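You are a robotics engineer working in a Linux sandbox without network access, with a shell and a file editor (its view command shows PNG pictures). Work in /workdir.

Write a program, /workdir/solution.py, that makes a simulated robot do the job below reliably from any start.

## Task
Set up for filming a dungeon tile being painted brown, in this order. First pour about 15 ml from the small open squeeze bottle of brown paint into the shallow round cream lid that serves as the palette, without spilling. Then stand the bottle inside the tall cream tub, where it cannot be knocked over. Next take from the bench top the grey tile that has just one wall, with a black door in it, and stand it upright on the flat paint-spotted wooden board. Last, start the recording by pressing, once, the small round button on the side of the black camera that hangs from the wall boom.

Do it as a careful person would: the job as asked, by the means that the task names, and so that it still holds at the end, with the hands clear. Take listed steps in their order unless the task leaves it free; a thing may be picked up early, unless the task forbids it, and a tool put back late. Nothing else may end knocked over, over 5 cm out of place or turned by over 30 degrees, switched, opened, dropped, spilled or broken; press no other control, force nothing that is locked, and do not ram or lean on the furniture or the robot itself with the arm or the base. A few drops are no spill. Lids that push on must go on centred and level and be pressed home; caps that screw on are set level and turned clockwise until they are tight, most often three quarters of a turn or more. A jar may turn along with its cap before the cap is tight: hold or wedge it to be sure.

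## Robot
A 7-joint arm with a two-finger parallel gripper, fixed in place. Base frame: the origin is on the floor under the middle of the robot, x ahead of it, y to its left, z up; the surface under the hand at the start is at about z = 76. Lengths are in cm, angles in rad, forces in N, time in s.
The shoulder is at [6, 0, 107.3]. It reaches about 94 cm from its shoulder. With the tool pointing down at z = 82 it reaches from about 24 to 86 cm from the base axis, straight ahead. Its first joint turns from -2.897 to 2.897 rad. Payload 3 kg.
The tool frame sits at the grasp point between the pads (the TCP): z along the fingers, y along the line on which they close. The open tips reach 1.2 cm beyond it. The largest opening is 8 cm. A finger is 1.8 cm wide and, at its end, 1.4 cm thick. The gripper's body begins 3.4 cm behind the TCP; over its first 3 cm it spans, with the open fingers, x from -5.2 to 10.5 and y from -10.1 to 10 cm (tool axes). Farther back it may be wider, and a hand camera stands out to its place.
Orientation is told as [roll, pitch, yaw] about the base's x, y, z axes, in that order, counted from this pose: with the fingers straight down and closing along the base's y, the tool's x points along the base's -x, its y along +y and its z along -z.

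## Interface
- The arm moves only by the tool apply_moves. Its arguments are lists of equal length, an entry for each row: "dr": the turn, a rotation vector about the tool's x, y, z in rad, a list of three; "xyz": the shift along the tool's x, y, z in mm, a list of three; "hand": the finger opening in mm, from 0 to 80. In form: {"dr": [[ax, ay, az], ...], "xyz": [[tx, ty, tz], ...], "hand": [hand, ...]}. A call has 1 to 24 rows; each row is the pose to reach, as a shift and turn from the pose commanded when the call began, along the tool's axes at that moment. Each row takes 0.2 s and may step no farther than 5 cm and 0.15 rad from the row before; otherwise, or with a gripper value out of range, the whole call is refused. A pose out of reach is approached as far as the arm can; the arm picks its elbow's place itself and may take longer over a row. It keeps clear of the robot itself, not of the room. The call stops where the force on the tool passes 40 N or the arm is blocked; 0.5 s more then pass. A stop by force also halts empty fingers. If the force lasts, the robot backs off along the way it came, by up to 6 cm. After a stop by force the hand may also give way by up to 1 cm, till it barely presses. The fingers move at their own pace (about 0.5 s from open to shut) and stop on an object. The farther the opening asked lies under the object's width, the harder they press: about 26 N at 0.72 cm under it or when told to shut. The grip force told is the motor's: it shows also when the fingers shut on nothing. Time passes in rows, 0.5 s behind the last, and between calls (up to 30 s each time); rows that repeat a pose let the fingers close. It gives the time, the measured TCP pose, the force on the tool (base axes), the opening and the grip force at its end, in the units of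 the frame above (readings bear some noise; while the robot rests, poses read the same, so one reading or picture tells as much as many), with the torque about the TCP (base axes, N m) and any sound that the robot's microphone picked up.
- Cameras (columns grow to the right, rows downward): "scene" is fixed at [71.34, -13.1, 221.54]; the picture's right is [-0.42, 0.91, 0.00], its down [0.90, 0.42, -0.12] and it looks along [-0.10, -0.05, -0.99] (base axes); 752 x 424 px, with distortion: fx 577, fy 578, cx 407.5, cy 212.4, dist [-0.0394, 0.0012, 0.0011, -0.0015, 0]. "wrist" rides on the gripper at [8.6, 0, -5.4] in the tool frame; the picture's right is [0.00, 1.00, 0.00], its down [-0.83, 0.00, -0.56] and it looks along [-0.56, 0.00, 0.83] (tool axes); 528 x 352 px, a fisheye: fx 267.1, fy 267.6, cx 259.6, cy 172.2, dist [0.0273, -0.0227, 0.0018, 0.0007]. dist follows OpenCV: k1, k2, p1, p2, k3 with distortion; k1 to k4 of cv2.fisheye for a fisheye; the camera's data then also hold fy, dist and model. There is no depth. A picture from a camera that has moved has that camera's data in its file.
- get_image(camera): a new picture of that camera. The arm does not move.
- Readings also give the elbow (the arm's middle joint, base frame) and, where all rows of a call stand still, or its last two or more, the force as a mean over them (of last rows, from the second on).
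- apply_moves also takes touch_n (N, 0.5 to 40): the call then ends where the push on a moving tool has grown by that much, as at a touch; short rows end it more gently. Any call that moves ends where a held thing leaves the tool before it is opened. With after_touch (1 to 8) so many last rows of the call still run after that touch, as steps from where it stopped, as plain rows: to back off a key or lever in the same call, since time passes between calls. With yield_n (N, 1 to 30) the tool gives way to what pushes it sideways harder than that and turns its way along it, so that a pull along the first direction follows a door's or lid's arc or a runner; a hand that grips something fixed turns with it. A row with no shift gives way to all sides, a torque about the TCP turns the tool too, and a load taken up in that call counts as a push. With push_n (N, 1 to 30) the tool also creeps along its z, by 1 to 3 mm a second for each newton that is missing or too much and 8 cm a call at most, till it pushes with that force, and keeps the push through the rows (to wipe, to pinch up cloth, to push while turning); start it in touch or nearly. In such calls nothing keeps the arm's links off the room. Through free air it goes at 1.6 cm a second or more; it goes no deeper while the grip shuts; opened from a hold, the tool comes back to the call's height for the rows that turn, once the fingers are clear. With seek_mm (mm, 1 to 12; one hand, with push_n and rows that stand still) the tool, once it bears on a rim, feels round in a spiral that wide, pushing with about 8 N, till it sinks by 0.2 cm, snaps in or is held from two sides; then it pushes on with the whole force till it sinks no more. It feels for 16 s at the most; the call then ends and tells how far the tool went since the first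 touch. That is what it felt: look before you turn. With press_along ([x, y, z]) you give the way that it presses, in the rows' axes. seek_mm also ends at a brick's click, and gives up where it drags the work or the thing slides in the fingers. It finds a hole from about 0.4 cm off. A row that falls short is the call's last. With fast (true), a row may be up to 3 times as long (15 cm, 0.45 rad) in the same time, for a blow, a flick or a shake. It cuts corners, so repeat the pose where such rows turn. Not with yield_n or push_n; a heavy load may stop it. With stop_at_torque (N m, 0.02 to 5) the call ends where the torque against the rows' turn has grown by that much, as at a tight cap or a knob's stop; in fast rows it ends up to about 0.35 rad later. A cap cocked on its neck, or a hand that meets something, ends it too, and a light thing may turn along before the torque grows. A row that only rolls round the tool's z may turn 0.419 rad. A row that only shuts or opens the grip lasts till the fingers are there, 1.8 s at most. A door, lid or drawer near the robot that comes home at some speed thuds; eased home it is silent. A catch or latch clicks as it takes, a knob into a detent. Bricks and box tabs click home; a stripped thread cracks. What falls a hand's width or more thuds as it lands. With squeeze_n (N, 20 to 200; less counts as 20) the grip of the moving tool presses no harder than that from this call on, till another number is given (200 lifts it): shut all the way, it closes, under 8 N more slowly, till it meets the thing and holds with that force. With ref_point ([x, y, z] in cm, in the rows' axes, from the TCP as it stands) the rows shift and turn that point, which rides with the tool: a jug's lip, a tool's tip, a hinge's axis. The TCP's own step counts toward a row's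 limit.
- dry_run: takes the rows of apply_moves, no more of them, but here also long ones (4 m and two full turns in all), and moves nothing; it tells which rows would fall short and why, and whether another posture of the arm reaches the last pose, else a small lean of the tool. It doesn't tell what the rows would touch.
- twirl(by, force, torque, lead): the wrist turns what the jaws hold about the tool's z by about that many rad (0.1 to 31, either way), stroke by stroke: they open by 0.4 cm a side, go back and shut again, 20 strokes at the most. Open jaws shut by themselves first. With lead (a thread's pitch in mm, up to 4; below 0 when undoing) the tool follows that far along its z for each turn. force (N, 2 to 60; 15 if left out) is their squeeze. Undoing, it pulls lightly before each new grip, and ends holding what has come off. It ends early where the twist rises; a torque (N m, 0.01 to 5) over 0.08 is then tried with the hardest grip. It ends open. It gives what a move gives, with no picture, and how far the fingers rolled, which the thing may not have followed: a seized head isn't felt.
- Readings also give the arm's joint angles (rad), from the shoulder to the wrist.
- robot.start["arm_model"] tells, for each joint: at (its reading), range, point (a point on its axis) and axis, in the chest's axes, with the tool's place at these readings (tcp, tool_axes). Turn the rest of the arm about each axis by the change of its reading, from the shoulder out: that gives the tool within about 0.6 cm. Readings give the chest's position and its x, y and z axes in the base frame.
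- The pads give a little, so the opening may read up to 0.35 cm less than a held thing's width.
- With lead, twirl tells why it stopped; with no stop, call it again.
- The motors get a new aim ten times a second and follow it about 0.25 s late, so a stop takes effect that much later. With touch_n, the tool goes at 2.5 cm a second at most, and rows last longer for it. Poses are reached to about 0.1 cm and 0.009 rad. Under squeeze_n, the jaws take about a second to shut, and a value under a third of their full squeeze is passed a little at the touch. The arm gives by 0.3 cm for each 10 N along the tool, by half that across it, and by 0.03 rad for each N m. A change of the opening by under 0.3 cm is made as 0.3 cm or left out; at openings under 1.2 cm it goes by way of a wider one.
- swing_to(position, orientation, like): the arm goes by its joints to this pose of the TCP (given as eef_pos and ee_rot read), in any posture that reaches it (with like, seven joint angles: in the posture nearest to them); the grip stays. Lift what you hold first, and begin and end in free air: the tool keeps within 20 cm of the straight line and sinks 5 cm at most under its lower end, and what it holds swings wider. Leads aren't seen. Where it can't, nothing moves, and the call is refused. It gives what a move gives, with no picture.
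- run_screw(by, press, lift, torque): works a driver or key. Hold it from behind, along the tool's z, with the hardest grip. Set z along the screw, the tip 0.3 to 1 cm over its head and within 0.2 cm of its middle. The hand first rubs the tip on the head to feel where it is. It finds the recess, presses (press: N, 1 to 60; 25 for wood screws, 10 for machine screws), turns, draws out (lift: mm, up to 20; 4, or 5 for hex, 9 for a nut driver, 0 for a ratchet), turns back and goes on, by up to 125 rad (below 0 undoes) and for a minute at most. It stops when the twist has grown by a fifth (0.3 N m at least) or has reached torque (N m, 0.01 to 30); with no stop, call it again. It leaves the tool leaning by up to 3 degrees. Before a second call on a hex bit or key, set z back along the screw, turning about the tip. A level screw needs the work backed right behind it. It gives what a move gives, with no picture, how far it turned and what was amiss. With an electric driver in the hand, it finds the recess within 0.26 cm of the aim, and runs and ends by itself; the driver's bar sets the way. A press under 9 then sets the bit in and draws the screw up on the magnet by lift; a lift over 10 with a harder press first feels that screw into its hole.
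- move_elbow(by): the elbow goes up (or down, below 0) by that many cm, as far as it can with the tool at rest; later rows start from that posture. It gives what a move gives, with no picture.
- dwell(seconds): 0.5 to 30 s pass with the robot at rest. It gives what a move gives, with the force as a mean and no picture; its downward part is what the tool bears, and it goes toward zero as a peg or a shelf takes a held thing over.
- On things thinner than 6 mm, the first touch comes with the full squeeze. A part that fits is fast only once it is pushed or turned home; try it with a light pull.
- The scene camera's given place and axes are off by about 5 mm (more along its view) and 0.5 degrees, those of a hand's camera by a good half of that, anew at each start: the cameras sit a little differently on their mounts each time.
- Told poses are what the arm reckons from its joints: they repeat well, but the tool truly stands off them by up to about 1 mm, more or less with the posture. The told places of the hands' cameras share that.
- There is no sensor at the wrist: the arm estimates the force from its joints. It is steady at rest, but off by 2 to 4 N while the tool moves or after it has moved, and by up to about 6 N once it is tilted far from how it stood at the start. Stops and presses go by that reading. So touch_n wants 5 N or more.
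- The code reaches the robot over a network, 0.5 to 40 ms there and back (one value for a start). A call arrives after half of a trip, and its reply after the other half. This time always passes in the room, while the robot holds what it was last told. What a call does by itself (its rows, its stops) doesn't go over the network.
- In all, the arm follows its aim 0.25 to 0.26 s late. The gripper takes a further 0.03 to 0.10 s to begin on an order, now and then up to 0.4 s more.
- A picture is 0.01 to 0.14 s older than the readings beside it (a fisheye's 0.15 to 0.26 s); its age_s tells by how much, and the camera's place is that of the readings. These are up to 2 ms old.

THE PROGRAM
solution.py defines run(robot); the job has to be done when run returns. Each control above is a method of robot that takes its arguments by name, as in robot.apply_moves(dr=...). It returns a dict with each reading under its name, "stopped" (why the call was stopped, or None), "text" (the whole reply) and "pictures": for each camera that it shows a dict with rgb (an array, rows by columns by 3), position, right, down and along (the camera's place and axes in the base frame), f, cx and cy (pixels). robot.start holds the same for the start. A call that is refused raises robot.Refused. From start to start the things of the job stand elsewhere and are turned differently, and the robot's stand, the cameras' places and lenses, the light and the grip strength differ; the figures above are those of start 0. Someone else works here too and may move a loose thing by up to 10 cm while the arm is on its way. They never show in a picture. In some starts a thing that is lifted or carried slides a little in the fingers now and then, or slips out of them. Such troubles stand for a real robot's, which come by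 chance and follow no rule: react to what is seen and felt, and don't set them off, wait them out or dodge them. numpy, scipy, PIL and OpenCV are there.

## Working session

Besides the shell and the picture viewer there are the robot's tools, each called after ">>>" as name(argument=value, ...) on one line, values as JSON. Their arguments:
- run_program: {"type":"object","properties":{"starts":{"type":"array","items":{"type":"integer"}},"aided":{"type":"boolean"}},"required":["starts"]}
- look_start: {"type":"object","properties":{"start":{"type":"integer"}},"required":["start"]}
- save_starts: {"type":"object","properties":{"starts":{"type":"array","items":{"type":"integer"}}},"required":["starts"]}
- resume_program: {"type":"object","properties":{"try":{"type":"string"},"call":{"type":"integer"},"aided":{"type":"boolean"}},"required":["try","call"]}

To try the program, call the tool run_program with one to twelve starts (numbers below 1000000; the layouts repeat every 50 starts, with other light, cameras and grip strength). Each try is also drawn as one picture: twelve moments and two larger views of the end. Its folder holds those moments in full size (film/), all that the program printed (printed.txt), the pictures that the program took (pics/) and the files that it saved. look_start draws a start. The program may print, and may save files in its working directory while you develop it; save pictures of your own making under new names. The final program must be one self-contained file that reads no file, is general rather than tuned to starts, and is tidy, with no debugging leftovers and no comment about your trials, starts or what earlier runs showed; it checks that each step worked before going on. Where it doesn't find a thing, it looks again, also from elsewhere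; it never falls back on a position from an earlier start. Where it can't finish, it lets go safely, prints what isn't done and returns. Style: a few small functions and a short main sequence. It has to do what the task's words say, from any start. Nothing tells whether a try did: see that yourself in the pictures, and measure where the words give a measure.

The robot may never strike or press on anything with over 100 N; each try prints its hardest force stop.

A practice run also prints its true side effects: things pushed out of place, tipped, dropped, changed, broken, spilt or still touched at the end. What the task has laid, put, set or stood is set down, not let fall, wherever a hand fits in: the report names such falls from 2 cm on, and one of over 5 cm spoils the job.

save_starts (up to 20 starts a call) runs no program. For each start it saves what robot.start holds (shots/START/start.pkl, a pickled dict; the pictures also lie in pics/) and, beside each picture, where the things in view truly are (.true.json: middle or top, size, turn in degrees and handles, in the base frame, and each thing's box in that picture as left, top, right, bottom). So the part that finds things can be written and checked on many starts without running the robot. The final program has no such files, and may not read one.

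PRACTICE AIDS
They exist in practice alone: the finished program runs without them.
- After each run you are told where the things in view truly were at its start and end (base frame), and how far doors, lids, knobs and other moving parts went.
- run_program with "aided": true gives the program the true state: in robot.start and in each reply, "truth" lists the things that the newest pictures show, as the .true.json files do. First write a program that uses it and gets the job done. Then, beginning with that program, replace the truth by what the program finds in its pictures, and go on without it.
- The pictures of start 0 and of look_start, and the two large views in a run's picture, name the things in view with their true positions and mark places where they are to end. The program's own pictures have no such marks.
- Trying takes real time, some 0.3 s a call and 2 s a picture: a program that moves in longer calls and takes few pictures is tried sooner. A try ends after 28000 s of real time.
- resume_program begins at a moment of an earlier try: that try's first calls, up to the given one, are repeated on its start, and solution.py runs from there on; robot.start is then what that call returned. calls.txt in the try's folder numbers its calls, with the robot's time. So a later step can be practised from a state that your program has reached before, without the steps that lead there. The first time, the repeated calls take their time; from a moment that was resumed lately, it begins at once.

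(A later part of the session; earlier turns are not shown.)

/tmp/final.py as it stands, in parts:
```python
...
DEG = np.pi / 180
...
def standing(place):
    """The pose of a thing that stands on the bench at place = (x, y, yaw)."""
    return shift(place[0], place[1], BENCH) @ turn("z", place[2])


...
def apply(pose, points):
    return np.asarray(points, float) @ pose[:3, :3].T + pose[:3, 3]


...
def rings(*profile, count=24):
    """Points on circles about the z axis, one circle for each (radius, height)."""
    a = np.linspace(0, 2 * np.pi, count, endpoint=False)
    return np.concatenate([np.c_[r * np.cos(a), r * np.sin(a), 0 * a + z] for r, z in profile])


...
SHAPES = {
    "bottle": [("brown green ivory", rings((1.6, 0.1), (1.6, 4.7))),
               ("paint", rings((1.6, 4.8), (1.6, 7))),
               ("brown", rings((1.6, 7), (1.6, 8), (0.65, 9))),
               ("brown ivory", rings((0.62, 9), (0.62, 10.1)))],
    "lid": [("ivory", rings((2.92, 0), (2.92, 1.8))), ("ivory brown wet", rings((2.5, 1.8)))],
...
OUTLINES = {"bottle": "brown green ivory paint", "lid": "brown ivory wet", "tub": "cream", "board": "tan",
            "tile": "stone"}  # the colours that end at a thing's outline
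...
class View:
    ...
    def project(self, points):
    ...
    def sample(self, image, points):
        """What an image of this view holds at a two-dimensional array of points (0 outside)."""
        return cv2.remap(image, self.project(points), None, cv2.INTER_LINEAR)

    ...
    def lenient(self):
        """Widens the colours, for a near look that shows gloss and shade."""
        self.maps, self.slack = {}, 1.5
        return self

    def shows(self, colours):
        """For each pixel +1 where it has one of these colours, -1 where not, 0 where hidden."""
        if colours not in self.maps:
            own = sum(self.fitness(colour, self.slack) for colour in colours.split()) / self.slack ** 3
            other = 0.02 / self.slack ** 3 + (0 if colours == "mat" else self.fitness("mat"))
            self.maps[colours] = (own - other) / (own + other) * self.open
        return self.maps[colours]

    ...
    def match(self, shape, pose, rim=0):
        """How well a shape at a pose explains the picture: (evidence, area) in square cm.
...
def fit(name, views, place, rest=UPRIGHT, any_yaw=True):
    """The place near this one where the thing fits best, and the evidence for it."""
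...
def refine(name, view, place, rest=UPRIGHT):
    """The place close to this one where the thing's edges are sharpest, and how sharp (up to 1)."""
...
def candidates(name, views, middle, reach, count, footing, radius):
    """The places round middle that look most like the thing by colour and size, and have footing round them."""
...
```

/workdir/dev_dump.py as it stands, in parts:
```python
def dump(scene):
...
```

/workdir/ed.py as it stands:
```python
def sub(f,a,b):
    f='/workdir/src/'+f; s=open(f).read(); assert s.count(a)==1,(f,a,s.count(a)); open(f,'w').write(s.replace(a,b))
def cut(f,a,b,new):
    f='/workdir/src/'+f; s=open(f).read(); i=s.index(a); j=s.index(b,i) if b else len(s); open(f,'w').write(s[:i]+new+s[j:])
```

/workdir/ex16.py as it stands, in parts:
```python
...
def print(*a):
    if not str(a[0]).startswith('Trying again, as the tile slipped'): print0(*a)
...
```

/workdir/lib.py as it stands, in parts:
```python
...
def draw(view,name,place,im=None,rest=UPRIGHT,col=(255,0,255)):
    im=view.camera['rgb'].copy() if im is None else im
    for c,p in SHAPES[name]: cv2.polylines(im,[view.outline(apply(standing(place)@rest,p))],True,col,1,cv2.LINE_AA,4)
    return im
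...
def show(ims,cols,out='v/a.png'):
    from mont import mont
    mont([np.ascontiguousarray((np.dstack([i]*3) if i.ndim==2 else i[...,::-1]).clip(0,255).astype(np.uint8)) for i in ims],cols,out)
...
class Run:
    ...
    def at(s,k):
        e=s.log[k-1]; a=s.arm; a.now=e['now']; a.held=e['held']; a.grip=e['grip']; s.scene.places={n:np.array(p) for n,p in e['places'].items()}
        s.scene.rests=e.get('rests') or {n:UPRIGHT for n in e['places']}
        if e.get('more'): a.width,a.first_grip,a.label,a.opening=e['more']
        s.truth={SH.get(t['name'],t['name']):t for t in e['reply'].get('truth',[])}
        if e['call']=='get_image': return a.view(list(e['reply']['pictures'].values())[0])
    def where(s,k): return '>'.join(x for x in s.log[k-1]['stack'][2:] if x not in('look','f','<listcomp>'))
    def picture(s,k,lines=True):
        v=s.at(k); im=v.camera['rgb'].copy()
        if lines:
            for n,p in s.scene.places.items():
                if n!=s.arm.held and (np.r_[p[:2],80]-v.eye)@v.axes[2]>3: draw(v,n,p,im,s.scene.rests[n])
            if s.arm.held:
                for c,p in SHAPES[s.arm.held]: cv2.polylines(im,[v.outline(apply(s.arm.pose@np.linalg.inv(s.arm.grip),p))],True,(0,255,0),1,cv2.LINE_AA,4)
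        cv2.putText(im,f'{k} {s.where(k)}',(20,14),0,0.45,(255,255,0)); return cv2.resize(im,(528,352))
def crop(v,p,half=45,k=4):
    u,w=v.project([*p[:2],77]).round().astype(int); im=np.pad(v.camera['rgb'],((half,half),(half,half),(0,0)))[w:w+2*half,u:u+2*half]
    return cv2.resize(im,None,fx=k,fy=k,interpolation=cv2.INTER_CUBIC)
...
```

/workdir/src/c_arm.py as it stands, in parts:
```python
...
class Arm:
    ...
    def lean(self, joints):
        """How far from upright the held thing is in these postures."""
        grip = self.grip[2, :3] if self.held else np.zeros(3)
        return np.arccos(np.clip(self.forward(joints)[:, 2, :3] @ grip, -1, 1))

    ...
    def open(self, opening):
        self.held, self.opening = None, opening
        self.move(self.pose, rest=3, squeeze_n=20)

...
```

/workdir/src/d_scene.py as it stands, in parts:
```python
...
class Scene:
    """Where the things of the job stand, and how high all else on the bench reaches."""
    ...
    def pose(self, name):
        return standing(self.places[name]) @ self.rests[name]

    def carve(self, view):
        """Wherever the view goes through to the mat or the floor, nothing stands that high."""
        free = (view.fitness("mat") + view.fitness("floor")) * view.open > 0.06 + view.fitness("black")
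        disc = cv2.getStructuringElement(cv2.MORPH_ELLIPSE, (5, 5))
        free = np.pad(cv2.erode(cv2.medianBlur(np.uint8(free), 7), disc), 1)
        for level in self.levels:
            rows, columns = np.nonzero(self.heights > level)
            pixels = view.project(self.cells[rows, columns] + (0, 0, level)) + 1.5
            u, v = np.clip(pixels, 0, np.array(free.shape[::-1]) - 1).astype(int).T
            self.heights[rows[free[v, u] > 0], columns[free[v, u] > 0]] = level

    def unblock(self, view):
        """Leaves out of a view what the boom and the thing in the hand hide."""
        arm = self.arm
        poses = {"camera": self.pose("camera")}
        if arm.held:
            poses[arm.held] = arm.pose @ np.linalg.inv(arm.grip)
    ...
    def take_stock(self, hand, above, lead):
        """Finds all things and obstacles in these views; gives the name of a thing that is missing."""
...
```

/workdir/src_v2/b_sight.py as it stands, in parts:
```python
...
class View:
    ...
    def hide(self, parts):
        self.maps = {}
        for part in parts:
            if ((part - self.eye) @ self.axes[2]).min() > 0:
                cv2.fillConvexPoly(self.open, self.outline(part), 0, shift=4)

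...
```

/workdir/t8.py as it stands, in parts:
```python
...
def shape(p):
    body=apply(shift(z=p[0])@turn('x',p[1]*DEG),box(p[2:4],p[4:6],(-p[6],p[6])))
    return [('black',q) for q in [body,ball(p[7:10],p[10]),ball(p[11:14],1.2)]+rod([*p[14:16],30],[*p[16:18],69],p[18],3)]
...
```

```bash
cd /workdir && export OMP_NUM_THREADS=1 OPENBLAS_NUM_THREADS=1; cat > t125.py <<'E'
from lib import *
import lib
note=brief=lambda *a:None
lib.note=lib.brief=note
r=Run(sys.argv[1]); S=[k for k in r.pics if r.where(k)=='survey']; V=[r.at(k) for k in S]
r.at(S[-1]+1); P=dict(r.scene.places)
hand,above=V[:6:2],V[1:6:2][-2:]
r.arm.held=None
sc=Scene(r.arm); sc.take_stock(hand,above,0.3)
U=[sc.unblock(v) for v in hand+above]
p=sc.places['tile']; print(p,P['tile'])
for v in U: print(v.match(SHAPES['tile'],standing(p),0.8).round(1),v.match(SHAPES['tile'],standing(p)).round(1),[v.match(SHAPES[o],standing(fit(o,U,p)[0])).round(1) for o in ("floor tile","corner tile","paint pot")])
ims=[]
for v in U:
    ims.append(crop(v,p,30,4))
for v in U:
    w=copy(v); w.camera=dict(v.camera,rgb=draw(v,'tile',p)); ims.append(crop(w,p,30,4))
for v in U:
    w=copy(v); w.camera=dict(v.camera,rgb=np.dstack([(v.shows('grey black')*127+128),(v.shows('grey')*127+128),(v.shows('black')*127+128)]).astype(np.uint8)); ims.append(crop(w,p,30,4))
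show(ims,5)
E
python3 t125.py 077_start637
```

```text
[3.67532914e+01 5.28807599e+01 2.50000000e-02] [36.85329136 52.78075987  6.22138592]
[16.5 36.2] [20.  36.2] [array([17.5, 26. ], dtype=float32), array([24.7, 53. ], dtype=float32), array([13.9, 28.3], dtype=float32)]
[16.1 36.8] [19.7 36.8] [array([17. , 25.2], dtype=float32), array([28.4, 55.5], dtype=float32), array([14.6, 29.6], dtype=float32)]
[22.1 40.7] [22.8 40.7] [array([15.4, 26. ], dtype=float32), array([14.4, 49.2], dtype=float32), array([16.3, 24.3], dtype=float32)]
[26.1 34.1] [26.2 34.1] [array([27.9, 33.3], dtype=float32), array([26.7, 33.9], dtype=float32), array([16.5, 18.7], dtype=float32)]
[26.3 34.1] [26.4 34.1] [array([28. , 33.3], dtype=float32), array([26.9, 33.9], dtype=float32), array([16.6, 18.7], dtype=float32)]
```

View /workdir/v/a.png

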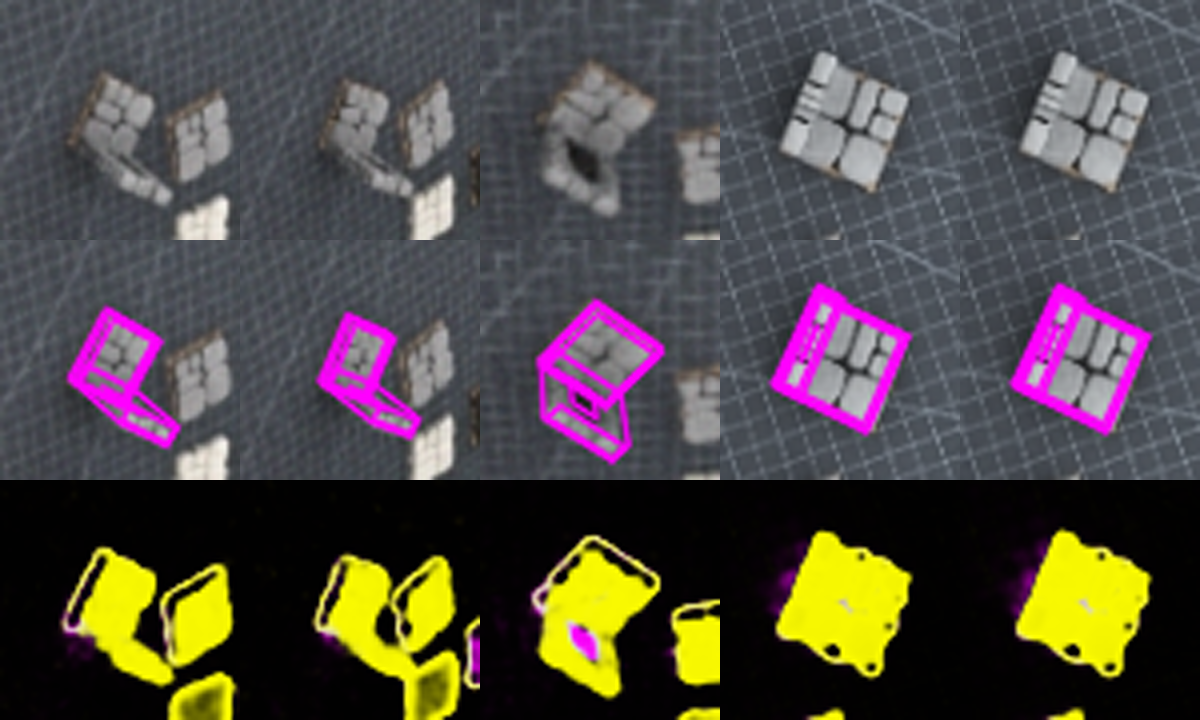

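```bash
cd /workdir && export OMP_NUM_THREADS=1 OPENBLAS_NUM_THREADS=1; cat > t126.py <<'E'
from lib import *
note=brief=lambda *a:None
_find=find; out=[]
def find(name,*a,**k):
    f=_find(name,*a,**k)
    if name!='cup' and f:
        o=[q for q,p,_ in f if np.linalg.norm((p-f[0][1])[:2])>5]
        out.append(f"{name[:3]} {f[0][0]*100:.0f}/{max(o,default=0)*100:.0f}")
    return f
import lib; lib.find=find; lib.note=lib.brief=note
r=Run(sys.argv[1]); V=[r.at(k) for k in r.pics if r.where(k)=='survey']
for n in (6,10,14):
    if n>len(V): break
    sc=Scene(r.arm); r.arm.held=None; out.clear(); sc.take_stock(V[:n:2],V[1:n:2][-2:],0.3); print(n,' '.join(out[:1]+out[2:]),flush=True)
E
python3 t126.py 077_start637; python3 t126.py 077_start638
```

```text
6 cam 65/4 boa 82/-76 bot 58/22 lid 69/46 tub 77/-68 til 15/2
10 cam 65/8 boa 82/-75 bot 61/19 lid 71/46 tub 78/-68 til 22/-4
14 cam 64/-0 boa 81/-75 bot 60/20 lid 69/-8 tub 76/-43 til 23/-0
6 cam 29/9 boa 84/-78 bot 48/15 lid 73/36 tub 60/-59 til 54/10
10 cam 63/7 boa 84/-73 bot 54/17 lid 72/12 tub 63/-54 til 55/4
```

```bash
cd /workdir && export OMP_NUM_THREADS=1 OPENBLAS_NUM_THREADS=1; cp -r src src_v4; cat > /tmp/e.py <<'E'
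from ed import *
sub('d_scene.py','''        """Wherever the view goes through to the mat or the floor, nothing stands that high."""
        free =''','''        """Wherever the view goes down to the mat or the floor, nothing stands that high."""
        view = self.unblock(view, [name for name in self.places if name != "board"])
        free =''')
sub('d_scene.py','''            pixels = view.project(self.cells[rows, columns] + (0, 0, level)) + 1.5
            u, v = np.clip(pixels, 0, np.array(free.shape[::-1]) - 1).astype(int).T
            self.heights[rows[free[v, u] > 0], columns[free[v, u] > 0]] = level

    def unblock(self, view):
        """Leaves out of a view what the boom and the thing in the hand hide."""
        arm = self.arm
        poses = {"camera": self.pose("camera")}
''','''            points = self.cells[rows, columns] + (0, 0, level)
            u, v = np.clip(view.project(points) + 1.5, 0, np.array(free.shape[::-1]) - 1).astype(int).T
            steep = view.eye[2] - points[:, 2] > np.tan(15 * DEG) * np.linalg.norm((points - view.eye)[:, :2], axis=1)
            clear = steep & (free[v, u] > 0)
            self.heights[rows[clear], columns[clear]] = level

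    def unblock(self, view, names=("camera",)):
        """Leaves out of a view what these things and the one in the hand hide."""
        arm = self.arm
        poses = {name: self.pose(name) for name in names}
''')
E
PYTHONPATH=. python3 /tmp/e.py && sh mk.sh dev_log.py
cat > t127.py <<'E'
# tile margins with two rival formulas
from lib import *
import lib
note=brief=lambda *a:None
lib.note=lib.brief=note
F=list({g[14:]:g for g in sorted(g for a in sys.argv[2:] for g in glob.glob(f'runs/{a}*'))}.values())[int(sys.argv[1])::2]
for f in F:
    r=Run(f[5:]); S=[k for k in r.pics if r.where(k)=='survey']; V=[r.at(k) for k in S][:6]
    r.at(S[-1]+1); P=dict(r.scene.places); hand,above=V[::2],V[1::2][-2:]
    U=[r.scene.unblock(v) for v in hand+above]
    a,b=(fit('board',s,P['board'],any_yaw=False)[0] for s in (U[:3],U[3:])); drift=np.clip(a-b,-2.5,2.5)*(1,1,0)
    for v in above: v.eye=v.eye+drift
    views=[r.scene.unblock(v) for v in hand+above]
    on_mat=lambda points: np.max([view.sample(view.shows("mat"), points) for view in views], 0) > 0
    rows=[]
    for spot in candidates('tile',views,r.scene.middle,70,5,on_mat,5):
        place,ev=fit('tile',views,spot); votes,area=sum(v.match(SHAPES['tile'],standing(place),0.8) for v in views)
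        riv=[]
        for o in ("floor tile","corner tile","paint pot"):
            p,e=fit(o,views,spot); riv.append((e,sum(v.match(SHAPES[o],standing(p),0.8) for v in views)[0],[v.match(SHAPES[o],standing(p))[0] for v in views]))
        share=on_mat(apply(standing(place),rings((5,0)))[None]).mean()
        if share>0.3 and np.linalg.norm((place-spot)[:2])<6:
            rows.append(dict(true=np.linalg.norm((place-P['tile'])[:2])<3,far=np.linalg.norm((place-P['tile'])[:2])>5,ev=ev,votes=votes,area=area,riv=riv,share=share,per=[v.match(SHAPES['tile'],standing(place))[0] for v in views]))
    pickle.dump(rows,open(f'/tmp/riv_{f[5:]}.pkl','wb'))
E
(python3 t127.py 0 070 075 076 077 06 > /tmp/o0.txt 2>&1; python3 t127.py 1 070 075 076 077 06 > /tmp/o1.txt 2>&1) &
sleep 1
```

```text
1390 solution.py
```

>>> run_program(starts=[639,739,727,812,730,731,715,736], aided=true)

```text
start 639: the program ran to its end; ended at 426 s after 228 calls; force stops 0; side effects: none; picture: runs/078_start639/film.png
truly, at the start (base frame, cm): earth stone paint bottle middle [72.2, 30.1, 81.1], turned 173.0 degrees; palette lid middle [72.4, 2.6, 76.9], turned -156.0 degrees; cream mixing tub middle [74.8, 37.5, 80.0], turned -89.0 degrees; single doorway tile middle [63.3, 52.8, 78.9], turned -150.0 degrees; drying board middle [49.0, 39.9, 76.3], turned 105.0 degrees; overhead camera middle [54.6, 16.0, 102.7], turned to -35.0 degrees (shut -35.0, open 35.0); camera boom middle [82.1, 14.2, 142.0], turned to -12.0 degrees (shut -12.0, open 75.0); corner doorway tile middle [61.5, 10.8, 78.9], turned 160.0 degrees; castle grey paint bottle cap middle [64.5, -9.5, 87.5], turned -150.0 degrees
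truly, at the end (base frame, cm): earth stone paint bottle middle [79.5, 44.2, 81.5], turned -78.0 degrees; palette lid middle [72.4, 2.6, 76.9], turned -156.0 degrees; cream mixing tub middle [79.3, 44.2, 80.0], turned -90.0 degrees; single doorway tile middle [48.8, 40.0, 79.5], turned -136.0 degrees; drying board middle [49.0, 39.9, 76.3], turned 105.0 degrees; overhead camera record key middle [56.3, 18.9, 103.5], slid to -0.0 (shut 0.0, open 0.2); overhead camera middle [54.6, 16.0, 102.7], turned to -35.0 degrees (shut -35.0, open 35.0)
truly, parts that move: overhead camera turns from -35 (shut) to 35 (open) degrees: -35 at the start, -35 to -35 on the way, -35 at the end; camera boom turns from -12 (shut) to 75 (open) degrees: -12 at the start, -12 to -12 on the way, -12 at the end; spare toggle switch turns from -20 (shut) to 20 (open) degrees: -20 at the start, -20 to -20 on the way, -20 at the end; overhead camera record key slides from 0 (shut) to 2 (open) mm: -0 at the start, -0 to 1.3 on the way, -0 at the end
tight | dim bottle [-0.39  0.07  0.  ] 0.39 | tight | MOVED cream mixing tub [74.8 37.5 80. ]->[79.3 44.2 80. ] tilt 0 call 34 | tight | (86.9/86) | ml 9.0/45 | ml 6.4/59 | impassable lid -99.0 | (88.1/87) | ml 6.4/51 | ml 7.8/50 | ml 9.8/63 | (89.8/89) | ml 24.3/37 | ml 14.8/45 | ml 23.9/32 | lost tub [ 1.93 -1.51  0.  ] 0.02 | found tub [79.5 44.1 76. ] up [0. 0. 1.] | button [ 56.28  18.9  103.45] yaw -72 q 0.95 | depth [-0.11  0.02 -0.01] click | cpu 126

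start 739: the program ran to its end; ended at 464 s after 237 calls; force stops 0; side effects: none; picture: runs/078_start739/film.png
truly, at the start (base frame, cm): earth stone paint bottle middle [72.2, 30.1, 81.1], turned 173.0 degrees; palette lid middle [72.4, 2.6, 76.9], turned -156.0 degrees; cream mixing tub middle [74.8, 37.5, 80.0], turned -89.0 degrees; single doorway tile middle [63.3, 52.8, 78.9], turned -150.0 degrees; drying board middle [49.0, 39.9, 76.3], turned 105.0 degrees
truly, at the end (base frame, cm): earth stone paint bottle middle [74.5, 37.2, 81.5], turned -72.0 degrees; palette lid middle [72.4, 2.6, 76.9], turned -156.0 degrees; cream mixing tub middle [75.1, 38.3, 80.0], turned -90.0 degrees; single doorway tile middle [49.0, 40.0, 79.5], turned -151.0 degrees; drying board middle [49.0, 39.9, 76.3], turned 105.0 degrees; overhead camera middle [54.6, 16.0, 102.7], turned to -35.0 degrees (shut -35.0, open 35.0)
truly, parts that move: overhead camera turns from -35 (shut) to 35 (open) degrees: -35 at the start, -35 to -35 on the way, -35 at the end; spare toggle switch turns from -20 (shut) to 20 (open) degrees: -20 at the start, -20 to -20 on the way, -20 at the end; camera boom turns from -12 (shut) to 75 (open) degrees: -12 at the start, -12 to -12 on the way, -12 at the end; tripod camera shutter key slides from 0 (shut) to 2 (open) mm: -0 at the start, -0 to -0 on the way, -0 at the end; tripod camera record key slides from 0 (shut) to 2 (open) mm: -0 at the start, -0 to -0 on the way, -0 at the end; wing unit fourth drawer slides from 0 (shut) to 110 (open) mm: 0 at the start, 0 to 0 on the way, 0 at the end; overhead camera record key slides from 0 (shut) to 2 (open) mm: -0 at the start, -0 to 1.3 on the way, -0 at the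 end
Trying again, as the lid has left its place.
Trying again, as the tile slipped out of the fingers.
tight | (86.4/86) | ml 7.6/46 | SLID bottle 74 [-0.  -0.   0.1 -3.6] | follow [0.  0.2 0.2 5.2] -0.52 | ml 9.0/62 | SLID bottle 78 [-0.   0.  -0.1  0.2] | lost lid [1.12 0.63 0.  ] 0.15 | MOVED cream mixing tub [74.8 37.5 80. ]->[75.2 38.4 80. ] tilt 0 call 110 | (88.0/88) | ml 1.3/33/0.8 | ml 13.5/57 | ml 12.1/48 | STOP 179 take stopped in row 6: the held thing left the tool; the commanded pose is now t | found tile [63.3 52.2 76. ] up [0. 0. 1.] | button [ 56.26  18.99 103.58] yaw -73 q 0.96 | depth [ 0.02  0.01 -0.04] click | cpu 149

start 727: the program ran to its end; ended at 471 s after 247 calls; force stops 0; side effects: none; picture: runs/078_start727/film.png
truly, at the start (base frame, cm): earth stone paint bottle middle [41.2, 78.4, 81.1], turned -116.0 degrees; palette lid middle [56.5, 43.6, 76.9], turned 168.0 degrees; cream mixing tub middle [30.5, 80.5, 80.0], turned -136.0 degrees; single doorway tile middle [5.4, 75.9, 78.9], turned 19.0 degrees; drying board middle [26.1, 54.0, 76.3], turned 137.0 degrees; overhead camera middle [34.4, 42.9, 102.7], turned to -35.0 degrees (shut -35.0, open 35.0); camera boom middle [55.1, 61.0, 142.0], turned to -12.0 degrees (shut -12.0, open 75.0)
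truly, at the end (base frame, cm): earth stone paint bottle middle [30.6, 80.5, 81.5], turned -84.0 degrees; palette lid middle [56.5, 43.6, 76.9], turned 168.0 degrees; cream mixing tub middle [30.5, 80.5, 80.0], turned -136.0 degrees; single doorway tile middle [26.1, 53.7, 79.5], turned 2.0 degrees; drying board middle [26.1, 54.0, 76.3], turned 137.0 degrees; overhead camera middle [34.4, 42.9, 102.7], turned to -35.0 degrees (shut -35.0, open 35.0)
truly, parts that move: overhead camera turns from -35 (shut) to 35 (open) degrees: -35 at the start, -35 to -35 on the way, -35 at the end; camera boom turns from -12 (shut) to 75 (open) degrees: -12 at the start, -12 to -12 on the way, -12 at the end; spare toggle switch turns from -20 (shut) to 20 (open) degrees: -20 at the start, -20 to -20 on the way, -20 at the end; tripod camera shutter key slides from 0 (shut) to 2 (open) mm: -0 at the start, -0 to -0 on the way, -0 at the end; tripod camera record key slides from 0 (shut) to 2 (open) mm: -0 at the start, -0 to -0 on the way, -0 at the end; overhead camera record key slides from 0 (shut) to 2 (open) mm: -0 at the start, -0 to 1.3 on the way, -0 at the end
Trying again, as the tile slipped out of the fingers.
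tight | SLID bottle 42 [-0.2  0.   0.3 -8. ] | follow [ 0.  -0.2  0.2  9.4] -0.36 | SLID bottle 48 [-0.  -0.  -0.   0.1] | (86.2/86) | ml 8.6/49 | ml 6.9/63 | (87.9/88) | ml 13.2/53 | ml 24.8/20/0.9 | SLID bottle 103 [-0.1 -0.1  0.3 -3. ] | follow [ 0.   0.   0.2 16.5] -0.60 | ml 11.6/58 | SLID bottle 108 [ 0.  -0.1  0.   1. ] | (89.3/89) | ml 23.5/35 | SLID bottle 126 [-0.1 -0.   0.2 -2.1] | follow [ 0.  -0.1  0.3 20.6] -0.59 | ml 24.5/35 | follow [ 0.   0.   0.5 26.4] -0.64 | ml 17.0/57 | regrip | dim bottle [-0.03  0.04  0.  ] 0.39 | STOP 192 travel the held thing left the tool; the commanded pose is now the measured one | found tile [20.8 64.6 76. ] up [0. 0. 1.] | button [ 33.43  46.03 103.42] yaw -26 q 0.96 | depth [-0.06  0.09  0.02] click | cpu 142

start 812: the program ran to its end; ended at 335 s after 156 calls; force stops 0; side effects: none; picture: runs/078_start812/film.png
truly, at the start (base frame, cm): earth stone paint bottle middle [63.3, -6.6, 81.1], turned 60.0 degrees; palette lid middle [70.7, -34.6, 76.9], turned -130.0 degrees; cream mixing tub middle [91.9, 2.3, 80.0], turned -94.0 degrees; single doorway tile middle [61.6, 25.5, 78.9], turned -124.0 degrees; drying board middle [42.3, 7.2, 76.3], turned -173.0 degrees; overhead camera record key middle [56.3, -21.1, 103.5], slid to -0.0 (shut 0.0, open 0.2)
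truly, at the end (base frame, cm): earth stone paint bottle middle [91.7, 2.0, 81.5], turned 149.0 degrees; palette lid middle [70.7, -34.6, 76.9], turned -130.0 degrees; cream mixing tub middle [91.9, 2.3, 80.0], turned -94.0 degrees; single doorway tile middle [42.4, 7.6, 79.5], turned -98.0 degrees; drying board middle [42.3, 7.2, 76.3], turned -173.0 degrees; overhead camera record key middle [56.3, -21.1, 103.4], slid to -0.0 (shut 0.0, open 0.2); overhead camera middle [54.6, -24.0, 102.7], turned to -33.5 degrees (shut -35.0, open 35.0)
truly, parts that move: overhead camera record key slides from 0 (shut) to 2 (open) mm: -0 at the start, -0 to 1.4 on the way, -0 at the end; overhead camera turns from -35 (shut) to 35 (open) degrees: -35 at the start, -35 to -33.5 on the way, -33.5 at the end; camera boom turns from -12 (shut) to 75 (open) degrees: -12 at the start, -12 to -12 on the way, -12 at the end; centre unit sixth drawer slides from 0 (shut) to 110 (open) mm: 0 at the start, 0 to 0 on the way, 0 at the end; centre unit fifth drawer slides from 0 (shut) to 110 (open) mm: 0 at the start, 0 to 0 on the way, 0 at the end; centre unit fourth drawer slides from 0 (shut) to 110 (open) mm: 0 at the start, 0 to 0 on the way, 0 at the end; centre unit third drawer slides from 0 (shut) to 110 (open) mm: 0 at the start, 0 to 0 on the way, 0 at the end; tripod camera record key slides from 0 (shut) to 2 (open) mm: -0 at the start, -0 to -0 on the way, -0 at the end
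tight | tight | tight | (87.1/86) | ml 8.5/50 | ml 7.0/44 | ml 7.5/46 | tight | tight | (88.2/88) | ml 16.6/58/0.9 | button [ 56.3  -20.83 103.25] yaw -74 q 0.93 | depth [ 0.18 -0.04 -0.02] click | cpu 124

start 730: the program ran to its end; ended at 349 s after 167 calls; force stops 0; side effects: none; picture: runs/078_start730/film.png
truly, at the start (base frame, cm): earth stone paint bottle middle [23.3, 54.5, 81.1], turned 91.0 degrees; palette lid middle [48.9, 46.1, 76.9], turned 123.0 degrees; cream mixing tub middle [48.9, 61.3, 80.0], turned 25.0 degrees; single doorway tile middle [36.8, 65.8, 78.9], turned -93.0 degrees; drying board middle [30.8, 38.6, 76.3], turned -70.0 degrees
truly, at the end (base frame, cm): earth stone paint bottle middle [47.8, 61.1, 81.5], turned -39.0 degrees; palette lid middle [48.9, 46.1, 76.9], turned 123.0 degrees; cream mixing tub middle [48.9, 61.3, 80.0], turned 25.0 degrees; single doorway tile middle [30.6, 38.6, 79.5], turned -116.0 degrees; drying board middle [30.8, 38.6, 76.3], turned -70.0 degrees; overhead camera middle [54.0, 54.6, 102.7], turned to -34.9 degrees (shut -35.0, open 35.0)
truly, parts that move: overhead camera turns from -35 (shut) to 35 (open) degrees: -35 at the start, -35 to -34.9 on the way, -34.9 at the end; camera boom turns from -12 (shut) to 75 (open) degrees: -12 at the start, -12 to -12 on the way, -12 at the end; overhead camera record key slides from 0 (shut) to 2 (open) mm: -0 at the start, -0 to 1.4 on the way, -0 at the end
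(86.9/84) | ml 9.1/62 | (87.9/85) | ml 9.1/59 | (89.0/86) | ml 7.8/63 | (90.8/88) | ml 11.1/44 | ml 22.6/40 | ml 14.1/62 | tight | SLID bottle 118 [ 0.1  0.1 -0.2  2.8] | button [ 51.13  56.28 103.38] yaw 15 q 0.94 | depth [-0.14  0.03 -0.01] click | cpu 110

start 731: the program ran to its end; ended at 584 s after 315 calls; force stops 0; side effects: none; picture: runs/078_start731/film.png
truly, at the start (base frame, cm): earth stone paint bottle middle [74.6, 47.2, 81.1], turned 65.0 degrees; palette lid middle [68.2, 30.8, 76.9], turned -128.0 degrees; cream mixing tub middle [56.2, 39.0, 80.0], turned 31.0 degrees; single doorway tile middle [45.3, 42.1, 78.9], turned -55.0 degrees; drying board middle [42.4, 23.8, 76.3], turned 105.0 degrees; overhead camera middle [62.7, 21.6, 102.7], turned to -35.0 degrees (shut -35.0, open 35.0)
truly, at the end (base frame, cm): earth stone paint bottle middle [56.3, 39.2, 81.5], turned -173.0 degrees; palette lid middle [68.2, 30.8, 76.9], turned -128.0 degrees; cream mixing tub middle [56.2, 39.0, 80.0], turned 31.0 degrees; single doorway tile middle [42.1, 23.7, 79.5], turned -60.0 degrees; drying board middle [42.4, 23.8, 76.3], turned 105.0 degrees; overhead camera record key middle [61.8, 24.9, 103.5], slid to -0.0 (shut 0.0, open 0.2)
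truly, parts that move: overhead camera turns from -35 (shut) to 35 (open) degrees: -35 at the start, -35 to -34.9 on the way, -34.9 at the end; overhead camera record key slides from 0 (shut) to 2 (open) mm: -0 at the start, -0 to 1.4 on the way, -0 at the end; centre unit first drawer slides from 0 (shut) to 110 (open) mm: -0 at the start, -0 to -0 on the way, -0 at the end; centre unit second drawer slides from 0 (shut) to 110 (open) mm: 0 at the start, 0 to 0 on the way, 0 at the end; tripod camera shutter key slides from 0 (shut) to 2 (open) mm: -0 at the start, -0 to -0 on the way, -0 at the end; camera boom turns from -12 (shut) to 75 (open) degrees: -12 at the start, -12 to -12 on the way, -12 at the end
Trying again, as the lid has left its place.
Trying again, as the lid has left its place.
Trying again, as the lid has left its place.
Trying again, as the lid has left its place.
lost lid [-0.02  0.17  0.  ] 0.22 | (86.9/87) | ml 8.3/51 | ml 10.1/56 | ml 11.2/66 | lost lid [-0.21  0.37  0.  ] 0.30 | lost lid [-0.08  0.19  0.  ] 0.30 | lost lid [ 0.06 -0.08  0.  ] 0.28 | (88.1/88) | ml 11.4/40 | ml 16.0/54 | ml 16.3/62 | button [ 61.61  24.81 103.55] yaw -27 q 0.94 | depth [ 0.04  0.08 -0.02] click | cpu 131

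start 715: the program ran to its end; ended at 370 s after 197 calls; force stops 0; side effects: none; picture: runs/078_start715/film.png
truly, at the start (base frame, cm): earth stone paint bottle middle [36.1, 72.3, 81.1], turned 39.0 degrees; palette lid middle [34.0, 23.7, 76.9], turned -65.0 degrees; cream mixing tub middle [57.3, 68.0, 80.0], turned 27.0 degrees; single doorway tile middle [17.6, 75.3, 78.9], turned -141.0 degrees; drying board middle [18.3, 56.5, 76.3], turned 93.0 degrees; overhead camera middle [41.5, 35.8, 102.7], turned to -35.0 degrees (shut -35.0, open 35.0); coiled steel cable middle [65.2, -8.3, 105.7]
truly, at the end (base frame, cm): earth stone paint bottle middle [57.1, 68.0, 81.5], turned 36.0 degrees; palette lid middle [34.0, 23.7, 76.9], turned -65.0 degrees; cream mixing tub middle [57.3, 68.0, 80.0], turned 27.0 degrees; single doorway tile middle [18.1, 56.6, 79.5], turned -131.0 degrees; drying board middle [18.3, 56.5, 76.3], turned 93.0 degrees; overhead camera record key middle [40.6, 39.0, 103.5], slid to -0.0 (shut 0.0, open 0.2); overhead camera middle [41.5, 35.8, 102.7], turned to -35.0 degrees (shut -35.0, open 35.0)
truly, parts that move: overhead camera turns from -35 (shut) to 35 (open) degrees: -35 at the start, -35 to -35 on the way, -35 at the end; spare toggle switch turns from -20 (shut) to 20 (open) degrees: -20 at the start, -20 to -20 on the way, -20 at the end; tripod camera record key slides from 0 (shut) to 2 (open) mm: -0 at the start, -0 to -0 on the way, -0 at the end; tripod camera shutter key slides from 0 (shut) to 2 (open) mm: -0 at the start, -0 to -0 on the way, -0 at the end; centre unit first drawer slides from 0 (shut) to 110 (open) mm: -0 at the start, -0 to -0 on the way, -0 at the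 end; overhead camera record key slides from 0 (shut) to 2 (open) mm: -0 at the start, -0 to 1.4 on the way, -0 at the end
Trying again, as the bottle slipped out of the fingers.
Trying again, as the bottle slipped out of the fingers.
STOP 26 take stopped in row 5: the held thing left the tool; the commanded pose is now t | found bottle [36.  72.6 76. ] up [0. 0. 1.] | STOP 49 take stopped in row 4: the held thing left the tool; the commanded pose is now t | found bottle [36.1 72.6 76. ] up [0. 0. 1.] | (87.3/86) | ml 7.7/62 | (88.0/87) | ml 10.4/54 | ml 23.6/27 | ml 11.8/49 | (88.7/88) | ml 22.6/45 | ml 15.2/63 | button [ 40.51  39.13 103.55] yaw -27 q 0.92 | depth [-0.01  0.05  0.04] click | cpu 108

start 736: the program ran to its end; ended at 305 s after 150 calls; force stops 0; side effects: none; picture: runs/078_start736/film.png
truly, at the start (base frame, cm): earth stone paint bottle middle [58.6, 30.6, 81.1], turned 136.0 degrees; palette lid middle [43.7, 16.5, 76.9], turned 93.0 degrees; cream mixing tub middle [77.1, 52.0, 80.0], turned 36.0 degrees; single doorway tile middle [35.1, 37.3, 78.9], turned 92.0 degrees; drying board middle [51.4, 4.7, 76.3], turned -140.0 degrees; overhead camera middle [62.7, 14.6, 102.7], turned to -35.0 degrees (shut -35.0, open 35.0)
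truly, at the end (base frame, cm): earth stone paint bottle middle [76.9, 51.8, 81.5], turned -135.0 degrees; palette lid middle [43.7, 16.5, 76.9], turned 93.0 degrees; cream mixing tub middle [77.1, 52.0, 80.0], turned 36.0 degrees; single doorway tile middle [51.5, 4.7, 79.5], turned 25.0 degrees; drying board middle [51.5, 4.8, 76.3], turned -140.0 degrees; overhead camera middle [62.7, 14.6, 102.7], turned to -34.6 degrees (shut -35.0, open 35.0)
truly, parts that move: overhead camera turns from -35 (shut) to 35 (open) degrees: -35 at the start, -35 to -34.6 on the way, -34.6 at the end; overhead camera record key slides from 0 (shut) to 2 (open) mm: -0 at the start, -0 to 1.4 on the way, -0 at the end; centre unit first drawer slides from 0 (shut) to 110 (open) mm: -0 at the start, -0 to -0 on the way, -0 at the end; centre unit second drawer slides from 0 (shut) to 110 (open) mm: 0 at the start, 0 to 0 on the way, 0 at the end
(86.8/85) | ml 9.0/64 | (87.9/87) | ml 10.1/56 | ml 9.0/66 | (89.4/89) | ml 11.2/41 | ml 24.5/27 | ml 15.6/65 | button [ 61.64  18.02 103.42] yaw -28 q 0.94 | depth [ 0.12  0.05 -0.01] click | cpu 92
```

```bash
cd /workdir && export OMP_NUM_THREADS=1 OPENBLAS_NUM_THREADS=1; cat /tmp/o0.txt /tmp/o1.txt; ls /tmp/riv_* | wc -l; cat > t128.py <<'E'
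from lib import *
import lib
note=brief=lambda *a:None
lib.note=lib.brief=note
ims=[]
for f in sys.argv[1:]:
    r=Run(f)
    for k in r.pics:
        if r.where(k).endswith('pour_portion>watch'):
            v=r.at(k); old=r.scene.places['lid']; p,s=refine('lid',r.scene.unblock(v).lenient(),old)
            print(f,k,(p-old).round(2),round(s,2),np.round(r.arm.lean(r.arm.joints)/DEG))
            if s<0.35 or len(ims)<1:
                ims.append(r.picture(k)); u=r.scene.unblock(v).lenient(); m=(u.shows(OUTLINES['lid'])*127+128); ims.append(m)
show(ims[:12],4)
E
python3 t128.py 078_start731 078_start739
```

```text
Traceback (most recent call last):
  File "/workdir/t127.py", line 9, in <module>
    r.at(S[-1]+1); P=dict(r.scene.places); hand,above=V[::2],V[1::2][-2:]
         ~^^^^
IndexError: list index out of range
Traceback (most recent call last):
  File "/workdir/t127.py", line 9, in <module>
    r.at(S[-1]+1); P=dict(r.scene.places); hand,above=V[::2],V[1::2][-2:]
         ~^^^^
IndexError: list index out of range
6
078_start731 38 [0.23 0.16 0.  ] 0.64 [80.]
078_start731 41 [-0.02  0.17  0.  ] 0.22 [87.]
078_start731 79 [0.33 0.16 0.  ] 0.73 [80.]
078_start731 82 [-0.06 -0.07  0.  ] 0.73 [87.]
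078_start731 85 [-0.01  0.02  0.  ] 0.71 [87.]
078_start731 119 [0.25 0.08 0.  ] 0.65 [80.]
078_start731 122 [-0.21  0.37  0.  ] 0.3 [88.]
078_start731 160 [0.22 0.06 0.  ] 0.63 [80.]
078_start731 163 [-0.08  0.19  0.  ] 0.3 [88.]
078_start731 201 [0.24 0.13 0.  ] 0.64 [80.]
078_start731 204 [ 0.06 -0.08  0.  ] 0.28 [88.]
078_start731 238 [0.26 0.1  0.  ] 0.7 [80.]
078_start731 241 [0.02 0.06 0.  ] 0.79 [88.]
078_start731 243 [0. 0. 0.] 0.8 [88.]
078_start739 60 [0.19 0.18 0.  ] 0.71 [80.]
078_start739 63 [-0.09 -0.18  0.  ] 0.72 [86.]
078_start739 65 [0. 0. 0.] 0.74 [86.]
078_start739 80 [0.09 0.07 0.  ] 0.7 [80.]
078_start739 83 [1.12 0.63 0.  ] 0.15 [87.]
078_start739 126 [ 0.12 -0.01  0.  ] 0.78 [80.]
078_start739 129 [0. 0. 0.] 0.79 [88.]
078_start739 132 [ 0.04 -0.    0.  ] 0.79 [88.]
```

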